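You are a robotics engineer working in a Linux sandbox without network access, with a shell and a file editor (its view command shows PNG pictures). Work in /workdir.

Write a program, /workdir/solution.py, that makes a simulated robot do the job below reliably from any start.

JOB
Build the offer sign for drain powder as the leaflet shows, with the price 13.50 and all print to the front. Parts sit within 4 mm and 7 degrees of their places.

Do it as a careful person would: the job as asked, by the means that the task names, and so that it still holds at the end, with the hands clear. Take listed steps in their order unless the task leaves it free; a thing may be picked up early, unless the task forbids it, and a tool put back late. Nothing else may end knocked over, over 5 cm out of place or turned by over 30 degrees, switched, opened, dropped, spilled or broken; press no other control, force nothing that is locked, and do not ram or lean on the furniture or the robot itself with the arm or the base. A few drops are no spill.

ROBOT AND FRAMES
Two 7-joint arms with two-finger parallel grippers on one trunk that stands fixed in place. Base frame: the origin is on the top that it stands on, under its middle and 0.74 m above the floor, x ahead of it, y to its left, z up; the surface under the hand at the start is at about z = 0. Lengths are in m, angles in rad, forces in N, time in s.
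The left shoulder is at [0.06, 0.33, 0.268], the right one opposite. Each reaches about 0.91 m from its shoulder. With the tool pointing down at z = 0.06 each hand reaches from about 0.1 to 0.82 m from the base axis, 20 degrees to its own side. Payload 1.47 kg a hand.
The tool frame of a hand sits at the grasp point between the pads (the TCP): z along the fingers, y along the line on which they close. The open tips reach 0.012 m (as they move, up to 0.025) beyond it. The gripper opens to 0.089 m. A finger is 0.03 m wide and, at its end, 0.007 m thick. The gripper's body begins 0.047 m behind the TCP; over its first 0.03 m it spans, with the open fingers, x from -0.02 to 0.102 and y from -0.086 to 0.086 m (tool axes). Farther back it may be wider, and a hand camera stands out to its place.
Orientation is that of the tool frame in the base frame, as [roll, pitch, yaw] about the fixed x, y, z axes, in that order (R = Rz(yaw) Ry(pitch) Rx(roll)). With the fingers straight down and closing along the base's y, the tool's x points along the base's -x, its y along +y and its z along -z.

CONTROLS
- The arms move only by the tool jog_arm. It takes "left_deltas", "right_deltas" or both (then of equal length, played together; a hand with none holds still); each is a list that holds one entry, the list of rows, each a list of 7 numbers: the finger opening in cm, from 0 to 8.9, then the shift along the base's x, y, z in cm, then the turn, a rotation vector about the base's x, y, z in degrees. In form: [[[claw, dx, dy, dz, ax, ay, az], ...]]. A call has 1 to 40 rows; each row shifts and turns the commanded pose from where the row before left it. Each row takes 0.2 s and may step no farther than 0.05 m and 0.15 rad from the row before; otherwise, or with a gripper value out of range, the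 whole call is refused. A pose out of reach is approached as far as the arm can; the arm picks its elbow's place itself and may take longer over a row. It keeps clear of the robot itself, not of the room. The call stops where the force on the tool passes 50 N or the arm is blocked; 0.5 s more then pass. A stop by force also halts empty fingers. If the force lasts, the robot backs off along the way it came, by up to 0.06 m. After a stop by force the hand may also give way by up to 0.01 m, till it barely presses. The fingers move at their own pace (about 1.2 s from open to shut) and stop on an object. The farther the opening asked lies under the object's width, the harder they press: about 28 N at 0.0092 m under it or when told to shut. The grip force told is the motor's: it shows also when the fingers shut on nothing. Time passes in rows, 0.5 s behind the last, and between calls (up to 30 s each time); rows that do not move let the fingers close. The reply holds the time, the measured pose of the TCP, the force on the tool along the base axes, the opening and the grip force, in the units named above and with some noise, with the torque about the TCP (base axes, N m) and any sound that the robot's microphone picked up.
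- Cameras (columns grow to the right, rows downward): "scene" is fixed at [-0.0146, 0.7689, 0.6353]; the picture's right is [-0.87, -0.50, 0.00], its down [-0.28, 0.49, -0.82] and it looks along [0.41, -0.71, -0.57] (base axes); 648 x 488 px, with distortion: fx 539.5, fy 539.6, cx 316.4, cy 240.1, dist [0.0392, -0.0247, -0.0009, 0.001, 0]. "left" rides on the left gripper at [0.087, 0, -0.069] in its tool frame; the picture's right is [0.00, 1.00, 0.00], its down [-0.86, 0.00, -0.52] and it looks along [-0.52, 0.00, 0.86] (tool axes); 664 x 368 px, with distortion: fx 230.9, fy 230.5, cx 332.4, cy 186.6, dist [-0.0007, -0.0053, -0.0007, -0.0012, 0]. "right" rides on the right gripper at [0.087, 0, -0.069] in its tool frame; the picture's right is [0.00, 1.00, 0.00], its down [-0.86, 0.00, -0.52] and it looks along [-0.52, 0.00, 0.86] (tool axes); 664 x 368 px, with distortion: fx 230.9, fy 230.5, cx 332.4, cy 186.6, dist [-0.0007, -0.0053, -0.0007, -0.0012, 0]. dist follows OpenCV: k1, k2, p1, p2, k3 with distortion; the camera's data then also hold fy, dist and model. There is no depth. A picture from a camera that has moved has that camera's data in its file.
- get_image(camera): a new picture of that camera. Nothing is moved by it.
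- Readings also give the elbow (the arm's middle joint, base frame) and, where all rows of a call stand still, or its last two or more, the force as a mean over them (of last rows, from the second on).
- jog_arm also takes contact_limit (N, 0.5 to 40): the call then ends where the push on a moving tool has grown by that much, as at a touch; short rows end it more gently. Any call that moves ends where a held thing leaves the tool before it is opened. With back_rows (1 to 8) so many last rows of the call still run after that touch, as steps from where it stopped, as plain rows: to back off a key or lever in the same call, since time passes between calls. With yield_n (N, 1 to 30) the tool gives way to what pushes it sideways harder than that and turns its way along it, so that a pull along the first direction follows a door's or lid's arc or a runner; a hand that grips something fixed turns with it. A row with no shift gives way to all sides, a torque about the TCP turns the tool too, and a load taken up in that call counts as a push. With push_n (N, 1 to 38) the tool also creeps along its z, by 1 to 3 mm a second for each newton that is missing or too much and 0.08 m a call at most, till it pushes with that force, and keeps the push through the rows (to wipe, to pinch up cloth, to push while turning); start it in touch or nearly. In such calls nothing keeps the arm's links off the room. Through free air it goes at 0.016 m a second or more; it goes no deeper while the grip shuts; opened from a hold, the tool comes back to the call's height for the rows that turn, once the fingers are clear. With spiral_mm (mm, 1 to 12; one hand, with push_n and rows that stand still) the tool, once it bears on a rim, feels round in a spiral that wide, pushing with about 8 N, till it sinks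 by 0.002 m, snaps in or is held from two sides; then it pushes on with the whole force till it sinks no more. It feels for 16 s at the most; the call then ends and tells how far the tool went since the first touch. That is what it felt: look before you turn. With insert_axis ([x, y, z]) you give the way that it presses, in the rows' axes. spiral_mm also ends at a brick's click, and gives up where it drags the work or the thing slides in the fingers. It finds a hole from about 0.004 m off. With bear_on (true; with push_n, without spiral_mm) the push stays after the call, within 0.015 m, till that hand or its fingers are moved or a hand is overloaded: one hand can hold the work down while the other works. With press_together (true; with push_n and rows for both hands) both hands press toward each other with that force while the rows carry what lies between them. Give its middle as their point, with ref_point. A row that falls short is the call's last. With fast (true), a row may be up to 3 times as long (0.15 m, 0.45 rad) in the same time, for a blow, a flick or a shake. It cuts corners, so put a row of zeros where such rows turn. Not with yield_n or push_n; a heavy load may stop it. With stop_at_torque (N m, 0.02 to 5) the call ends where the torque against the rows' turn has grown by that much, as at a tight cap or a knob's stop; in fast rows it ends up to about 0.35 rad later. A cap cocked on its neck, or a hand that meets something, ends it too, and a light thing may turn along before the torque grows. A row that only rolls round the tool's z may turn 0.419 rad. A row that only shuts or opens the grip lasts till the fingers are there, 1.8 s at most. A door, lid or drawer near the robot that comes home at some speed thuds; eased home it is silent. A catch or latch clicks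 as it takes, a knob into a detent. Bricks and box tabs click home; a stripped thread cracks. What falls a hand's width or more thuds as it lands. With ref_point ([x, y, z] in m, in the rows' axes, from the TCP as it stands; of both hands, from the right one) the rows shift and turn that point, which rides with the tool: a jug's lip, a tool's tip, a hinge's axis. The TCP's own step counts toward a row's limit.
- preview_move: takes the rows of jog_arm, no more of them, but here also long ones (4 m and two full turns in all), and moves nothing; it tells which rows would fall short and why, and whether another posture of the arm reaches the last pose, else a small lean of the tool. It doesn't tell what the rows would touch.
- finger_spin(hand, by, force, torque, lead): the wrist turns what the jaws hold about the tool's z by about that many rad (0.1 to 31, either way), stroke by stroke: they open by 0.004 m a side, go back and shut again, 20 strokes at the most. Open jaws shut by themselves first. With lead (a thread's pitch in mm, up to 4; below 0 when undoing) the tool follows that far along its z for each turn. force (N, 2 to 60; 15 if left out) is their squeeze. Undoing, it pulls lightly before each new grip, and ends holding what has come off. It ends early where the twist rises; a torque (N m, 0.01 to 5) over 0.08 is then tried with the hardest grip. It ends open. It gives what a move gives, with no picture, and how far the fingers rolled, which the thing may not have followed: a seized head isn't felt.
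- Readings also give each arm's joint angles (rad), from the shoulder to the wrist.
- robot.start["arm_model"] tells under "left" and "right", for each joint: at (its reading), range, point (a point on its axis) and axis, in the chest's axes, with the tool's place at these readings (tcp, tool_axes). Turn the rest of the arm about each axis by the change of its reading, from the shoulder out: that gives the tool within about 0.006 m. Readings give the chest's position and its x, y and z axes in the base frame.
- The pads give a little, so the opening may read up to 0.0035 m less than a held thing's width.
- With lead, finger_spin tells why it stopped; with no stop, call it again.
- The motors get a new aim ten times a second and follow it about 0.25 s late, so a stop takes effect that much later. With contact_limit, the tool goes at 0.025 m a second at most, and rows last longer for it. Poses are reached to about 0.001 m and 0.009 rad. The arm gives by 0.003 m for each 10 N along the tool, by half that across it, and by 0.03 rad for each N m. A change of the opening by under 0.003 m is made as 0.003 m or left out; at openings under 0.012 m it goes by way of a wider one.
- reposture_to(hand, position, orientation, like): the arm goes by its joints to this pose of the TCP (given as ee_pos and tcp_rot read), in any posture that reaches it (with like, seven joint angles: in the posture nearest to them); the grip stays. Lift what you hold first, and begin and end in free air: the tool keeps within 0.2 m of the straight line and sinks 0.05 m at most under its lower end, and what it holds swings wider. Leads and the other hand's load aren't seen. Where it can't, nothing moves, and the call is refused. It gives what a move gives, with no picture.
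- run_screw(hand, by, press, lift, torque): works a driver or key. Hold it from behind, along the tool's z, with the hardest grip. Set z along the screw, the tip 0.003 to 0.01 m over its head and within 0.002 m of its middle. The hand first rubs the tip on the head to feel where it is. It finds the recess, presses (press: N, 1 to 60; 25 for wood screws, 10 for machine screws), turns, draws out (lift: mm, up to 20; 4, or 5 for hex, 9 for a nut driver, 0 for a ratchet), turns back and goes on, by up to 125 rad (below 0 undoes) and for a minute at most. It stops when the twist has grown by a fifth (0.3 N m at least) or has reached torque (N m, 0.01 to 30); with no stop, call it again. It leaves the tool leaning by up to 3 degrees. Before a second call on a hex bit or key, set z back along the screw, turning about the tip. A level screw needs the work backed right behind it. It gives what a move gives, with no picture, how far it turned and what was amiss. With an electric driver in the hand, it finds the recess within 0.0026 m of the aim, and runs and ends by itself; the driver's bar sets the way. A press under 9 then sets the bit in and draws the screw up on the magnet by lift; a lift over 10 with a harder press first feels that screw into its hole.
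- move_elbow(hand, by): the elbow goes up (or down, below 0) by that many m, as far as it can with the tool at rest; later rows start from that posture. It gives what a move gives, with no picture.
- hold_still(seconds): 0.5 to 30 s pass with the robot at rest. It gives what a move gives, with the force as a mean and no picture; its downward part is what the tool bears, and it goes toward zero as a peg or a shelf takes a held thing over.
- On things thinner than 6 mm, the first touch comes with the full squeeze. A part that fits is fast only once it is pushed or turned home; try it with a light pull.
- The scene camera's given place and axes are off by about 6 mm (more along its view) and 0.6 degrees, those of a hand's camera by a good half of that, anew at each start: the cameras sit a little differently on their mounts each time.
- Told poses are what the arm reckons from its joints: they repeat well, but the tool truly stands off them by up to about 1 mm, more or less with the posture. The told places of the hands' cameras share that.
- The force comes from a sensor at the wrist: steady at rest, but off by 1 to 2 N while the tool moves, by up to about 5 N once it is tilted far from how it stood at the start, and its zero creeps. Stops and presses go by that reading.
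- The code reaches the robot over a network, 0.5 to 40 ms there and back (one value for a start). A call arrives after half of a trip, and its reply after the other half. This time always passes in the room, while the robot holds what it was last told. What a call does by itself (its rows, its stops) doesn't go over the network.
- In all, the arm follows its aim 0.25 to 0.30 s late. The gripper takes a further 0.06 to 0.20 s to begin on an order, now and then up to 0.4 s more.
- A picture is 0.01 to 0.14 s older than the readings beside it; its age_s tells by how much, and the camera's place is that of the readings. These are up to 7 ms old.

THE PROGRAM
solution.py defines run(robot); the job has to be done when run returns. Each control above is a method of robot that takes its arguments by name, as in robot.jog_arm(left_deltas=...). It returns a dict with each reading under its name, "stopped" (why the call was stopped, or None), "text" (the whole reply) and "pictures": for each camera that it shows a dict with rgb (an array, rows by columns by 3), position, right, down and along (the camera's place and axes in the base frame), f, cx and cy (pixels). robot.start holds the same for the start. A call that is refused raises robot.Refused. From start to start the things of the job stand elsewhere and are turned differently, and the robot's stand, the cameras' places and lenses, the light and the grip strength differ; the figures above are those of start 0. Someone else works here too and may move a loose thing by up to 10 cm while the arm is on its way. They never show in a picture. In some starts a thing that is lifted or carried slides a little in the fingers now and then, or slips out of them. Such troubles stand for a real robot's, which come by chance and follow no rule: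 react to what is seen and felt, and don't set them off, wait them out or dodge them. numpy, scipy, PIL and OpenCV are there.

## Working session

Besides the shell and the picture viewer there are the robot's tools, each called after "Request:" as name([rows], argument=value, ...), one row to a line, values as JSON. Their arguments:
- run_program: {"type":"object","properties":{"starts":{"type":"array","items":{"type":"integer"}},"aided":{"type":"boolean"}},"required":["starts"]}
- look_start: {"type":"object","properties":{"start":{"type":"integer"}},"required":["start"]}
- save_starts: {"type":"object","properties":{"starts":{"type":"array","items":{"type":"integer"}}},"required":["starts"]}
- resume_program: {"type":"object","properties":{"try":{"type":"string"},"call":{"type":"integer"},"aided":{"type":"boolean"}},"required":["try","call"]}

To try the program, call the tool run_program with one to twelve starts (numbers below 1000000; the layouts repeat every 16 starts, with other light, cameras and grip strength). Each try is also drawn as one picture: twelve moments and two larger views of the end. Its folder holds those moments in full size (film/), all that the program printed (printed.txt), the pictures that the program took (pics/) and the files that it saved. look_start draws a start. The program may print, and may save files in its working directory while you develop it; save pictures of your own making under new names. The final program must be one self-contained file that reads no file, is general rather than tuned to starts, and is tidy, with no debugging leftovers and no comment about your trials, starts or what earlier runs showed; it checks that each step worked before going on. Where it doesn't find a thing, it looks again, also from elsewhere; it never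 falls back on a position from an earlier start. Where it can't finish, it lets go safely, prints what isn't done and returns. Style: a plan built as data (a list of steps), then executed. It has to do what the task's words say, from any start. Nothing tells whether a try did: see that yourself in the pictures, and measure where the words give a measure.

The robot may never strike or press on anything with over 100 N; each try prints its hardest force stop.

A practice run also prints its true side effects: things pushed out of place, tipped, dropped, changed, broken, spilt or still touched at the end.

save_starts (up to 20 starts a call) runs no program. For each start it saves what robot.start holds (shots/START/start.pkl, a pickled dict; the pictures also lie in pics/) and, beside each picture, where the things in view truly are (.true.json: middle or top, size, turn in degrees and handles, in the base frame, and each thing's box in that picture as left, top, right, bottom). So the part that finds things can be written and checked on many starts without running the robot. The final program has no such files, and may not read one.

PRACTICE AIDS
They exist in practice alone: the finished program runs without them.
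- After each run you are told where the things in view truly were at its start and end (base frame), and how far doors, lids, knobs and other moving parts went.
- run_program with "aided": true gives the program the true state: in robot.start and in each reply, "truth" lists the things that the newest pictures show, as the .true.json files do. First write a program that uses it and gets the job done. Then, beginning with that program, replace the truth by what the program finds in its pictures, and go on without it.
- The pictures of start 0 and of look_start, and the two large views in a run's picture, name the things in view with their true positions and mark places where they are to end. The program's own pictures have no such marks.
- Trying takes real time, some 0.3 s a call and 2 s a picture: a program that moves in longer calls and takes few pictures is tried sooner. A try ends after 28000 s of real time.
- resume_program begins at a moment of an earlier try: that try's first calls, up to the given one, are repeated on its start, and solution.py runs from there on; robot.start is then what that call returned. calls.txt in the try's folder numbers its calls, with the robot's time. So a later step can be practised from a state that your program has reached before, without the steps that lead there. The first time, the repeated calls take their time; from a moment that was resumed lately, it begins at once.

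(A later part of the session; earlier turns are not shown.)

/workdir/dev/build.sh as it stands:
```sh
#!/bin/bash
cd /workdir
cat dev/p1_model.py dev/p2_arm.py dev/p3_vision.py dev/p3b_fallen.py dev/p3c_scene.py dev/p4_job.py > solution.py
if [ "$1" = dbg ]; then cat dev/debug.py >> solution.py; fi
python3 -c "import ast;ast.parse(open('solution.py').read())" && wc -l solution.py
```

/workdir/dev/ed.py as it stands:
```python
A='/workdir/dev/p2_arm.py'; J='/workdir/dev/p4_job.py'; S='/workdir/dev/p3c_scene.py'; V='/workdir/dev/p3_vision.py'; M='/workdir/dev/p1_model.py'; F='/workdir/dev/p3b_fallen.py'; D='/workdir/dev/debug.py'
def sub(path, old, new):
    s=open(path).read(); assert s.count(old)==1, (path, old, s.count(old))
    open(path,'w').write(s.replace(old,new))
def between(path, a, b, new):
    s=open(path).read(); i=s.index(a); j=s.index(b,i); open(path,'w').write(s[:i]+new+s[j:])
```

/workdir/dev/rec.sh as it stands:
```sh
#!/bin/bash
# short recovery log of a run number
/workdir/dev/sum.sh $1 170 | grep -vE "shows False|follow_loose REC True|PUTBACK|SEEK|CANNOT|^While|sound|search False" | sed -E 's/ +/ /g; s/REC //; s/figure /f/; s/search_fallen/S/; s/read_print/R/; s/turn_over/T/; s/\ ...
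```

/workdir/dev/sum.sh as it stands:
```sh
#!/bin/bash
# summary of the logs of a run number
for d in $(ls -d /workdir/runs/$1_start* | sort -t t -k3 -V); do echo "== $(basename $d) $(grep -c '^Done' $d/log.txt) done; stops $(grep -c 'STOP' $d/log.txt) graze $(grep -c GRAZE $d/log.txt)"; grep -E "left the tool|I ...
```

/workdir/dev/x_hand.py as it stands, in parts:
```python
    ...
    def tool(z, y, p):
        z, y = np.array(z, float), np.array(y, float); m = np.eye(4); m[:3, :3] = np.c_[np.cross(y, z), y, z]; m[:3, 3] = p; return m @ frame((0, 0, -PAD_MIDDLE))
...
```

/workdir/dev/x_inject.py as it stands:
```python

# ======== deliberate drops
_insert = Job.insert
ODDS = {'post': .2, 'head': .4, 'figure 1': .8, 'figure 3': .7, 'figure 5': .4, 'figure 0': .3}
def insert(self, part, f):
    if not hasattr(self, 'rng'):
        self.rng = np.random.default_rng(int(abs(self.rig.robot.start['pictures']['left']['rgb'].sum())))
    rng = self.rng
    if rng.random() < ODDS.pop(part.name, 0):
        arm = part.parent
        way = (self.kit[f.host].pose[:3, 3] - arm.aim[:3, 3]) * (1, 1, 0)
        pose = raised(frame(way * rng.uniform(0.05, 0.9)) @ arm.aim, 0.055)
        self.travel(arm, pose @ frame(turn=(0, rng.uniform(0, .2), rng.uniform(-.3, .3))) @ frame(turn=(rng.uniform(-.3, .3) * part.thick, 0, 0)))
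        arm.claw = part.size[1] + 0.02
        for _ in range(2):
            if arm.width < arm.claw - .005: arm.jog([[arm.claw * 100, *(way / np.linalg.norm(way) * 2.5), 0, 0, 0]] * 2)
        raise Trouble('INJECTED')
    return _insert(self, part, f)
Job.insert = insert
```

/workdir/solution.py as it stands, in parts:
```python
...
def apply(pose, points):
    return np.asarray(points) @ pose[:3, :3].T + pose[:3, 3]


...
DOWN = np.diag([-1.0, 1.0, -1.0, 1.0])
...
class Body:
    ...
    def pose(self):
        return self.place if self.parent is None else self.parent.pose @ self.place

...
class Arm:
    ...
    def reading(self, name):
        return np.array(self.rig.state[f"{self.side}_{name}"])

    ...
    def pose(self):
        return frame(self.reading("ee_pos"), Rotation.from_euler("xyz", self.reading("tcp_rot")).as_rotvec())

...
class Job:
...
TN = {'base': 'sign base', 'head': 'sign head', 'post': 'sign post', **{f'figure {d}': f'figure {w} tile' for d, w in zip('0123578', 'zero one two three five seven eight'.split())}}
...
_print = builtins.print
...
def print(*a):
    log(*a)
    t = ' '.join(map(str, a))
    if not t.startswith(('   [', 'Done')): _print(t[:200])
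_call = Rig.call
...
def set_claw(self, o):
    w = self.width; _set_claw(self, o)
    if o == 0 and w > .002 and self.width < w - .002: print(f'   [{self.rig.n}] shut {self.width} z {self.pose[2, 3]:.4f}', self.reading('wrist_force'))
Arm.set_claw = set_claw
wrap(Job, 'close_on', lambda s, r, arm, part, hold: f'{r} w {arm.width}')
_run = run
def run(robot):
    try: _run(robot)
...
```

Request:
run_program(starts=[60,61,62,63,64,65,66,67,69,70], aided=true)

```text
start 60: the program ran to its end; ended at 856 s after 574 calls; force stops 0; side effects: none; picture: runs/042_start60/film.png
truly, at the start (base frame, m): sign head middle [0.175, -0.185, 0.02], turned 166.0 degrees; figure one tile middle [0.422, 0.398, 0.038], turned -72.0 degrees; figure three tile middle [0.405, 0.45, 0.038], turned -72.0 degrees; figure five tile middle [0.33, 0.453, 0.038], turned -72.0 degrees; figure zero tile middle [0.381, 0.299, 0.038], turned -72.0 degrees; offer card middle [0.486, -0.21, 0.067], turned -86.0 degrees; drain powder card middle [0.41, -0.124, 0.036], turned -86.0 degrees; leaflet middle [0.658, 0.032, 0.133], turned -87.0 degrees; sign base middle [0.32, 0.1, 0.021], turned -90.0 degrees; figure eight tile middle [0.347, 0.402, 0.038], turned -72.0 degrees; figure two tile middle [0.364, 0.351, 0.038], turned -72.0 degrees; card holder middle [0.449, -0.182, 0.011], turned -86.0 degrees; figure seven tile middle [0.439, 0.347, 0.038], turned -72.0 degrees; figure holder middle [0.389, 0.387, 0.009], turned -72.0 degrees; floor cleaner card middle [0.418, -0.244, 0.036], turned -86.0 degrees; post holder middle [0.18, 0.173, 0.015], turned -99.0 degrees
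truly, at the end (base frame, m): sign post middle [0.332, 0.1, 0.074], turned -90.0 degrees; sign head middle [0.332, 0.1, 0.134], turned -90.0 degrees; figure one tile middle [0.323, 0.163, 0.173], turned -90.0 degrees; figure three tile middle [0.323, 0.124, 0.173], turned -90.0 degrees; figure five tile middle [0.323, 0.076, 0.173], turned -90.0 degrees; figure zero tile middle [0.323, 0.037, 0.173], turned -90.0 degrees; offer card middle [0.339, 0.101, 0.2], turned -90.0 degrees; drain powder card middle [0.281, 0.1, 0.04], turned -90.0 degrees
While fitting the drain powder card: the right hand was stopped: stopped in row 5 (right hand): the held thing left the tool; the commanded pose is now the measured one.
While fitting the figure 1: the left hand was stopped: stopped in row 2 (left hand): the held thing left the tool; the commanded pose is now the measured one.

start 61: the program ran to its end; ended at 2065 s after 1246 calls; force stops 0; side effects: none; picture: runs/042_start61/film.png
truly, at the start (base frame, m): sign post middle [0.209, -0.063, 0.066], turned -88.0 degrees; figure one tile middle [0.413, 0.077, 0.038], turned -75.0 degrees; figure three tile middle [0.398, 0.129, 0.038], turned -75.0 degrees; figure five tile middle [0.324, 0.137, 0.038], turned -75.0 degrees; figure zero tile middle [0.366, -0.019, 0.038], turned -75.0 degrees; offer card middle [0.446, -0.518, 0.067], turned -95.0 degrees; drain powder card middle [0.385, -0.422, 0.036], turned -95.0 degrees; figure seven tile middle [0.427, 0.025, 0.038], turned -75.0 degrees; leaflet middle [0.59, -0.305, 0.133], turned -91.0 degrees; sign base middle [0.32, -0.2, 0.021], turned -90.0 degrees; figure two tile middle [0.352, 0.033, 0.038], turned -75.0 degrees; figure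 eight tile middle [0.338, 0.085, 0.038], turned -75.0 degrees; figure holder middle [0.379, 0.068, 0.009], turned -75.0 degrees; card holder middle [0.414, -0.485, 0.011], turned -95.0 degrees; floor cleaner card middle [0.373, -0.541, 0.036], turned -95.0 degrees; post holder middle [0.209, -0.063, 0.015], turned -88.0 degrees
truly, at the end (base frame, m): sign post middle [0.332, -0.2, 0.074], turned 90.0 degrees; sign head middle [0.332, -0.2, 0.134], turned -92.0 degrees; figure one tile middle [0.221, 0.08, 0.003], turned 0.0 degrees; figure three tile middle [0.399, 0.129, 0.038], turned -75.0 degrees; figure five tile middle [0.324, 0.137, 0.038], turned -75.0 degrees; figure zero tile middle [0.366, -0.019, 0.038], turned -75.0 degrees; offer card middle [0.446, -0.518, 0.067], turned -95.0 degrees; drain powder card middle [0.28, -0.2, 0.04], turned -90.0 degrees
While fitting the drain powder card: the drain powder card has left the fingers.
While fitting the drain powder card: the right hand was stopped: stopped in row 1 (right hand): the held thing left the tool; the commanded pose is now the measured one.
While fitting the head: INJECTED.
While fitting the figure 1: the right hand was stopped: stopped in row 5 (right hand): the held thing left the tool; the commanded pose is now the measured one.
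While fitting the figure 1: INJECTED.
While standing the figure 1 up: the right arm was stopped: stopped (right hand): the held thing left the tool; the commanded pose is now the measured one.
While standing the figure 1 up: it did not come along.
While standing the figure 1 up: the left arm was stopped: stopped (left hand): the held thing left the tool; the commanded pose is now the measured one.
Stopped: the figure 1 has fallen and no hand gets it upright. Not done: fit the figure 1, fit the figure 3, fit the figure 5, fit the figure 0, fit the offer card, check the sign.

start 62: the program ran to its end; ended at 2758 s after 1544 calls; force stops 0; side effects: none; picture: runs/042_start62/film.png
truly, at the start (base frame, m): sign head middle [0.494, -0.15, 0.02], turned 91.0 degrees; figure one tile middle [0.306, 0.389, 0.038], turned -77.0 degrees; figure three tile middle [0.293, 0.441, 0.038], turned -77.0 degrees; figure five tile middle [0.219, 0.452, 0.038], turned -77.0 degrees; figure zero tile middle [0.256, 0.294, 0.038], turned -77.0 degrees; offer card middle [0.416, -0.247, 0.067], turned -79.0 degrees; drain powder card middle [0.33, -0.172, 0.036], turned -79.0 degrees; sign base middle [0.32, 0.05, 0.021], turned -90.0 degrees; leaflet middle [0.656, 0.108, 0.133], turned -95.0 degrees; post holder middle [0.165, 0.188, 0.015], turned -90.0 degrees; figure seven tile middle [0.318, 0.336, 0.038], turned -77.0 degrees; figure eight tile middle [0.231, 0.399, 0.038], turned -77.0 degrees; card holder middle [0.376, -0.224, 0.011], turned -79.0 degrees; figure holder middle [0.272, 0.381, 0.009], turned -77.0 degrees; figure two tile middle [0.244, 0.346, 0.038], turned -77.0 degrees; floor cleaner card middle [0.353, -0.29, 0.036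], turned -79.0 degrees
truly, at the end (base frame, m): sign post middle [0.332, 0.05, 0.074], turned -90.0 degrees; sign head middle [0.332, 0.05, 0.134], turned -90.0 degrees; figure one tile middle [0.323, 0.113, 0.173], turned -90.0 degrees; figure three tile middle [0.323, 0.074, 0.173], turned -90.0 degrees; figure five tile middle [0.322, 0.026, 0.173], turned -90.0 degrees; figure zero tile middle [0.46, 0.001, 0.033], turned -180.0 degrees; offer card middle [0.415, -0.247, 0.067], turned -79.0 degrees; drain powder card middle [0.28, 0.05, 0.04], turned -90.0 degrees
While fitting the figure 1: INJECTED.
While fitting the figure 3: INJECTED.
While fitting the figure 0: INJECTED.
While fitting the figure 0: the right hand was stopped: stopped in row 7 (right hand): the held thing left the tool; the commanded pose is now the measured one.
While standing the figure 0 up: it did not come along.
Stopped: the figure 0 has fallen and no hand gets it upright. Not done: fit the figure 0, fit the offer card, check the sign.

start 63: the program ran to its end; ended at 1278 s after 688 calls; force stops 0; side effects: ps one on the floor; picture: runs/042_start63/film.png
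truly, at the start (base frame, m): sign post middle [0.298, 0.084, 0.066], turned -111.0 degrees; sign head middle [0.177, -0.307, 0.02], turned -66.0 degrees; figure one tile middle [0.469, 0.156, 0.038], turned -84.0 degrees; figure three tile middle [0.463, 0.21, 0.038], turned -84.0 degrees; figure five tile middle [0.391, 0.229, 0.038], turned -84.0 degrees; figure zero tile middle [0.408, 0.068, 0.038], turned -84.0 degrees; offer card middle [0.479, -0.396, 0.067], turned -85.0 degrees; drain powder card middle [0.402, -0.312, 0.036], turned -85.0 degrees; figure eight tile middle [0.397, 0.176, 0.038], turned -84.0 degrees; figure two tile middle [0.402, 0.122, 0.038], turned -84.0 degrees; figure seven tile middle [0.475, 0.103, 0.038], turned -84.0 degrees; figure holder middle [0.434, 0.152, 0.009], turned -84.0 degrees; post holder middle [0.298, 0.084, 0.015], turned -111.0 degrees; sign base middle [0.32, -0.1, 0.021], turned -90.0 degrees; leaflet middle [0.627, -0.208, 0.133], turned -87.0 degrees; card holder middle [0.442, -0.369, 0.011], turned -85.0 degrees
truly, at the end (base frame, m): sign post middle [0.332, -0.1, 0.074], turned 90.0 degrees; sign head middle [0.332, -0.1, 0.134], turned -90.0 degrees; figure one tile middle [0.11, 0.622, -0.737], turned 64.0 degrees; figure five tile middle [0.392, 0.229, 0.038], turned -84.0 degrees; figure zero tile middle [0.409, 0.068, 0.038], turned -84.0 degrees; offer card middle [0.479, -0.396, 0.067], turned -85.0 degrees; drain powder card middle [0.28, -0.1, 0.04], turned -90.0 degrees
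While fitting the figure 1: INJECTED.
While standing the figure 1 up: the right arm was stopped: stopped (right hand): the held thing left the tool; the commanded pose is now the measured one.
While standing the figure 1 up: the left arm was stopped: stopped (left hand): the held thing left the tool; the commanded pose is now the measured one.
Stopped: the figure 1 has fallen and is not to be found. Not done: fit the figure 1, fit the figure 3, fit the figure 5, fit the figure 0, fit the offer card, check the sign.

start 64: the program ran to its end; ended at 2497 s after 1483 calls; force stops 0; side effects: none; picture: runs/042_start64/film.png
truly, at the start (base frame, m): sign post middle [0.37, 0.211, 0.066], turned -57.0 degrees; sign head middle [0.133, -0.136, 0.02], turned -63.0 degrees; figure one tile middle [0.403, 0.403, 0.038], turned -68.0 degrees; figure three tile middle [0.382, 0.453, 0.038], turned -68.0 degrees; figure five tile middle [0.307, 0.451, 0.038], turned -68.0 degrees; figure zero tile middle [0.369, 0.301, 0.038], turned -68.0 degrees; offer card middle [0.465, -0.199, 0.067], turned -80.0 degrees; drain powder card middle [0.381, -0.123, 0.036], turned -80.0 degrees; leaflet middle [0.627, 0.025, 0.133], turned -86.0 degrees; figure eight tile middle [0.328, 0.401, 0.038], turned -68.0 degrees; figure seven tile middle [0.424, 0.353, 0.038], turned -68.0 degrees; figure two tile middle [0.349, 0.351, 0.038], turned -68.0 degrees; figure holder middle [0.371, 0.389, 0.009], turned -68.0 degrees; sign base middle [0.32, 0.05, 0.021], turned -90.0 degrees; card holder middle [0.425, -0.176, 0.011], turned -80.0 degrees; post holder middle [0.37, 0.211, 0.015], turned -57.0 degrees
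truly, at the end (base frame, m): sign post middle [0.332, 0.05, 0.074], turned 90.0 degrees; sign head middle [0.332, 0.05, 0.134], turned -90.0 degrees; figure one tile middle [0.323, 0.113, 0.173], turned -90.0 degrees; figure three tile middle [0.323, 0.074, 0.173], turned -90.0 degrees; figure five tile middle [0.323, 0.026, 0.173], turned -90.0 degrees; figure zero tile middle [0.323, -0.013, 0.173], turned -90.0 degrees; offer card middle [0.34, 0.051, 0.2], turned -90.0 degrees; drain powder card middle [0.28, 0.05, 0.04], turned -90.0 degrees
While fitting the head: INJECTED.
While fitting the figure 1: INJECTED.
While fitting the figure 1: the figure 1 slid in the fingers as it was lifted.
While fitting the figure 5: INJECTED.
While fitting the figure 0: INJECTED.
While standing the figure 0 up: it did not come along.
While fitting the figure 0: the left hand was stopped: stopped in row 6 (left hand): the held thing left the tool; the commanded pose is now the measured one.

start 65: the program ran to its end; ended at 2171 s after 1356 calls; force stops 0; side effects: none; picture: runs/042_start65/film.png
truly, at the start (base frame, m): sign post middle [0.176, 0.213, 0.066], turned -99.0 degrees; sign head middle [0.131, -0.147, 0.02], turned 108.0 degrees; figure one tile middle [0.362, 0.418, 0.038], turned -120.0 degrees; figure three tile middle [0.389, 0.465, 0.038], turned -120.0 degrees; figure five tile middle [0.341, 0.523, 0.038], turned -120.0 degrees; figure zero tile middle [0.261, 0.382, 0.038], turned -120.0 degrees; offer card middle [0.417, -0.239, 0.067], turned -107.0 degrees; drain powder card middle [0.375, -0.133, 0.036], turned -107.0 degrees; leaflet middle [0.656, 0.105, 0.133], turned -96.0 degrees; figure eight tile middle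 [0.314, 0.476, 0.038], turned -120.0 degrees; sign base middle [0.32, 0.1, 0.021], turned -90.0 degrees; figure two tile middle [0.288, 0.429, 0.038], turned -120.0 degrees; figure seven tile middle [0.335, 0.371, 0.038], turned -120.0 degrees; figure holder middle [0.331, 0.435, 0.009], turned -120.0 degrees; card holder middle [0.392, -0.2, 0.011], turned -107.0 degrees; floor cleaner card middle [0.341, -0.248, 0.036], turned -107.0 degrees
truly, at the end (base frame, m): sign post middle [0.332, 0.1, 0.074], turned -90.0 degrees; sign head middle [0.332, 0.1, 0.134], turned -90.0 degrees; figure one tile middle [0.323, 0.163, 0.173], turned -90.0 degrees; figure three tile middle [0.323, 0.124, 0.173], turned -90.0 degrees; figure five tile middle [0.323, 0.076, 0.173], turned -90.0 degrees; figure zero tile middle [0.323, 0.037, 0.173], turned -90.0 degrees; offer card middle [0.339, 0.1, 0.2], turned -90.0 degrees; drain powder card middle [0.281, 0.1, 0.04], turned -90.0 degrees
While fitting the head: INJECTED.
While fitting the figure 1: INJECTED.
While fitting the figure 1: the left arm was stopped: stopped (left hand): the held thing left the tool; the commanded pose is now the measured one.
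While fitting the figure 5: INJECTED.

start 66: the program ran to its end; ended at 1660 s after 947 calls; force stops 0; side effects: none; picture: runs/042_start66/film.png
truly, at the start (base frame, m): sign post middle [0.094, -0.077, 0.066], turned -120.0 degrees; sign head middle [0.092, -0.155, 0.02], turned 2.0 degrees; figure one tile middle [0.427, 0.136, 0.038], turned -86.0 degrees; figure three tile middle [0.423, 0.19, 0.038], turned -86.0 degrees; figure five tile middle [0.352, 0.212, 0.038], turned -86.0 degrees; figure zero tile middle [0.363, 0.051, 0.038], turned -86.0 degrees; offer card middle [0.338, -0.411, 0.067], turned -92.0 degrees; drain powder card middle [0.271, -0.319, 0.036], turned -92.0 degrees; figure seven tile middle [0.431, 0.083, 0.038], turned -86.0 degrees; figure two tile middle [0.359, 0.105, 0.038], turned -86.0 degrees; figure eight tile middle [0.355, 0.159, 0.038], turned -86.0 degrees; leaflet middle [0.603, -0.107, 0.133], turned -100.0 degrees; figure holder middle [0.392, 0.134, 0.009], turned -86.0 degrees; card holder middle [0.304, -0.38, 0.011], turned -92.0 degrees; sign base middle [0.27, -0.1, 0.021], turned -90.0 degrees; floor cleaner card middle [0.268, -0.439, 0.036], turned -92.0 degrees
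truly, at the end (base frame, m): sign post middle [0.282, -0.1, 0.074], turned 90.0 degrees; sign head middle [0.282, -0.1, 0.134], turned -91.0 degrees; figure one tile middle [0.22, 0.121, 0.003], turned -90.0 degrees; figure three tile middle [0.423, 0.19, 0.038], turned -86.0 degrees; figure five tile middle [0.351, 0.212, 0.038], turned -86.0 degrees; figure zero tile middle [0.362, 0.051, 0.038], turned -86.0 degrees; offer card middle [0.338, -0.411, 0.067], turned -92.0 degrees; drain powder card middle [0.23, -0.1, 0.04], turned -90.0 degrees
While fitting the figure 1: the figure holder was not where it had been.
While fitting the figure 1: INJECTED.
While standing the figure 1 up: it did not come along.
Stopped: the figure 1 has fallen and no hand gets it upright. Not done: fit the figure 1, fit the figure 3, fit the figure 5, fit the figure 0, fit the offer card, check the sign.

start 67: the program ran to its end; ended at 2084 s after 1302 calls; force stops 0; side effects: none; picture: runs/042_start67/film.png
truly, at the start (base frame, m): sign post middle [0.19, 0.001, 0.066], turned -103.0 degrees; sign head middle [0.083, -0.14, 0.02], turned 59.0 degrees; figure one tile middle [0.471, 0.224, 0.038], turned -83.0 degrees; figure three tile middle [0.464, 0.278, 0.038], turned -83.0 degrees; figure five tile middle [0.391, 0.296, 0.038], turned -83.0 degrees; figure zero tile middle [0.412, 0.135, 0.038], turned -83.0 degrees; offer card middle [0.404, -0.41, 0.067], turned -76.0 degrees; drain powder card middle [0.315, -0.34, 0.036], turned -76.0 degrees; leaflet middle [0.633, -0.156, 0.133], turned -97.0 degrees; sign base middle [0.32, -0.1, 0.021], turned -90.0 degrees; figure two tile middle [0.405, 0.188, 0.038], turned -83.0 degrees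; figure eight tile middle [0.398, 0.242, 0.038], turned -83.0 degrees; figure seven tile middle [0.478, 0.171, 0.038], turned -83.0 degrees; figure holder middle [0.436, 0.22, 0.009], turned -83.0 degrees; card holder middle [0.363, -0.39, 0.011], turned -76.0 degrees; post holder middle [0.19, 0.001, 0.015], turned -103.0 degrees
truly, at the end (base frame, m): sign post middle [0.332, -0.1, 0.074], turned -90.0 degrees; sign head middle [0.332, -0.1, 0.134], turned -90.0 degrees; figure one tile middle [0.323, -0.037, 0.173], turned -90.0 degrees; figure three tile middle [0.323, -0.076, 0.173], turned -90.0 degrees; figure five tile middle [0.323, -0.124, 0.173], turned -90.0 degrees; figure zero tile middle [0.323, -0.163, 0.173], turned -90.0 degrees; offer card middle [0.339, -0.099, 0.2], turned -90.0 degrees; drain powder card middle [0.281, -0.1, 0.04], turned -90.0 degrees
While fitting the head: INJECTED.
While fitting the head: the right hand was stopped: stopped in row 1 (right hand): the held thing left the tool; the commanded pose is now the measured one.
While fitting the figure 3: the left hand was stopped: stopped in row 2 (left hand): the held thing left the tool; the commanded pose is now the measured one.
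While standing the figure 3 up: it did not come along.
While standing the figure 3 up: it did not come along.
While standing the figure 3 up: the left arm was stopped: stopped (left hand): the held thing left the tool; the commanded pose is now the measured one.
While fitting the figure 0: the figure 0 slid in the fingers as it was lifted.

start 69: the program ran to its end; ended at 1603 s after 995 calls; force stops 0; side effects: none; picture: runs/042_start69/film.png
truly, at the start (base frame, m): sign post middle [0.205, -0.056, 0.066], turned -94.0 degrees; sign head middle [0.216, -0.392, 0.02], turned -142.0 degrees; figure one tile middle [0.449, 0.063, 0.038], turned -107.0 degrees; figure three tile middle [0.465, 0.115, 0.038], turned -107.0 degrees; figure five tile middle [0.406, 0.161, 0.038], turned -107.0 degrees; figure zero tile middle [0.358, 0.007, 0.038], turned -107.0 degrees; offer card middle [0.434, -0.487, 0.067], turned -103.0 degrees; drain powder card middle [0.387, -0.383, 0.036], turned -103.0 degrees; card holder middle [0.407, -0.449, 0.011], turned -103.0 degrees; floor cleaner card middle [0.359, -0.499, 0.036], turned -103.0 degrees; figure two tile middle [0.374, 0.058, 0.038], turned -107.0 degrees; figure eight tile middle [0.39, 0.11, 0.038], turned -107.0 degrees; figure seven tile middle [0.433, 0.012, 0.038], turned -107.0 degrees; sign base middle [0.32, -0.15, 0.021], turned -90.0 degrees; leaflet middle [0.631, -0.161, 0.133], turned -87.0 degrees; figure holder middle [0.415, 0.074, 0.009], turned -107.0 degrees
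truly, at the end (base frame, m): sign post middle [0.332, -0.15, 0.074], turned 90.0 degrees; sign head middle [0.332, -0.15, 0.134], turned -90.0 degrees; figure one tile middle [0.219, 0.12, 0.017], turned 44.0 degrees; figure three tile middle [0.451, 0.124, 0.038], turned -102.0 degrees; figure five tile middle [0.388, 0.165, 0.038], turned -102.0 degrees; figure zero tile middle [0.353, 0.006, 0.038], turned -102.0 degrees; offer card middle [0.434, -0.487, 0.067], turned -103.0 degrees; drain powder card middle [0.28, -0.151, 0.04], turned -90.0 degrees
While fitting the post: INJECTED.
While fitting the post: the post slid in the fingers as it was lifted.
While fitting the figure 1: INJECTED.
While standing the figure 1 up: it did not come along.
While standing the figure 1 up: it did not come along.
While standing the figure 1 up: it did not come along.
While standing the figure 1 up: it did not come along.
While standing the figure 1 up: it did not come along.
While standing the figure 1 up: it did not come along.
While standing the figure 1 up: it did not come along.
While standing the figure 1 up: it did not come along.
While standing the figure 1 up: it did not come along.
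Stopped: the figure 1 has fallen and no hand gets it upright. Not done: fit the figure 1, fit the figure 3, fit the figure 5, fit the figure 0, fit the offer card, check the sign.

start 70: the program ran to its end; ended at 1177 s after 777 calls; force stops 0; side effects: none; picture: runs/042_start70/film.png
truly, at the start (base frame, m): sign post middle [0.192, 0.199, 0.066], turned -99.0 degrees; sign head middle [0.121, -0.222, 0.02], turned 176.0 degrees; figure one tile middle [0.368, 0.354, 0.038], turned -85.0 degrees; figure three tile middle [0.363, 0.408, 0.038], turned -85.0 degrees; figure five tile middle [0.29, 0.428, 0.038], turned -85.0 degrees; figure zero tile middle [0.306, 0.267, 0.038], turned -85.0 degrees; offer card middle [0.387, -0.244, 0.067], turned -97.0 degrees; drain powder card middle [0.329, -0.146, 0.036], turned -97.0 degrees; leaflet middle [0.553, 0.093, 0.133], turned -94.0 degrees; figure eight tile middle [0.296, 0.374, 0.038], turned -85.0 degrees; figure seven tile middle [0.373, 0.3, 0.038], turned -85.0 degrees; figure holder middle [0.333, 0.351, 0.009], turned -85.0 degrees; figure two tile middle [0.301, 0.321, 0.038], turned -85.0 degrees; sign base middle [0.27, 0.05, 0.021], turned -90.0 degrees; post holder middle [0.192, 0.199, 0.015], turned -99.0 degrees; card holder middle [0.356, -0.21, 0.011], turned -97.0 degrees
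truly, at the end (base frame, m): sign post middle [0.282, 0.05, 0.074], turned 90.0 degrees; sign head middle [0.282, 0.05, 0.134], turned -91.0 degrees; figure one tile middle [0.312, 0.42, 0.035], turned -166.0 degrees; figure three tile middle [0.374, 0.436, 0.042], turned -76.0 degrees; figure five tile middle [0.301, 0.44, 0.038], turned -76.0 degrees; figure zero tile middle [0.339, 0.282, 0.038], turned -76.0 degrees; offer card middle [0.387, -0.244, 0.067], turned -97.0 degrees; drain powder card middle [0.23, 0.05, 0.04], turned -90.0 degrees
While fitting the post: INJECTED.
While fitting the figure 1: INJECTED.
While standing the figure 1 up: it did not come along.
While standing the figure 1 up: it did not come along.
While standing the figure 1 up: it did not come along.
While standing the figure 1 up: it did not come along.
While standing the figure 1 up: it did not come along.
While standing the figure 1 up: it did not come along.
While standing the figure 1 up: it did not come along.
While standing the figure 1 up: it did not come along.
While standing the figure 1 up: it did not come along.
While standing the figure 1 up: it did not come along.
Stopped: the figure 1 has fallen and no hand gets it upright. Not done: fit the figure 1, fit the figure 3, fit the figure 5, fit the figure 0, fit the offer card, check the sign.
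```

```bash
cd /workdir; dev/rec.sh 042 | grep -vE "SPLIT|shut " | cut -c1-110 | wc; dev/rec.sh 042 | grep -E "==|Stopped"
```

```text
    356    4887   22126
== 042_start60 10 done; stops 30 graze 0
== 042_start61 4 done; stops 28 graze 7
Stopped: the f1 has fallen and no hand gets it upright. Not done: fit the figure 1, fit the figure 3, fit the figure 5, fit the figure 0, fit the offer card, check 
== 042_start62 7 done; stops 44 graze 22
Stopped: the f0 has fallen and no hand gets it upright. Not done: fit the figure 0, fit the offer card, check the sign.
== 042_start63 4 done; stops 14 graze 0
Stopped: the f1 has fallen and is not to be found. Not done: fit the figure 1, fit the figure 3, fit the figure 5, fit the figure 0, fit the offer card, check the s
== 042_start64 10 done; stops 35 graze 0
== 042_start65 10 done; stops 33 graze 0
== 042_start66 4 done; stops 25 graze 0
Stopped: the f1 has fallen and no hand gets it upright. Not done: fit the figure 1, fit the figure 3, fit the figure 5, fit the figure 0, fit the offer card, check 
== 042_start67 10 done; stops 39 graze 0
== 042_start69 4 done; stops 21 graze 25
Stopped: the f1 has fallen and no hand gets it upright. Not done: fit the figure 1, fit the figure 3, fit the figure 5, fit the figure 0, fit the offer card, check 
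== 042_start70 4 done; stops 13 graze 5
Stopped: the f1 has fallen and no hand gets it upright. Not done: fit the figure 1, fit the figure 3, fit the figure 5, fit the figure 0, fit the offer card, check 
```

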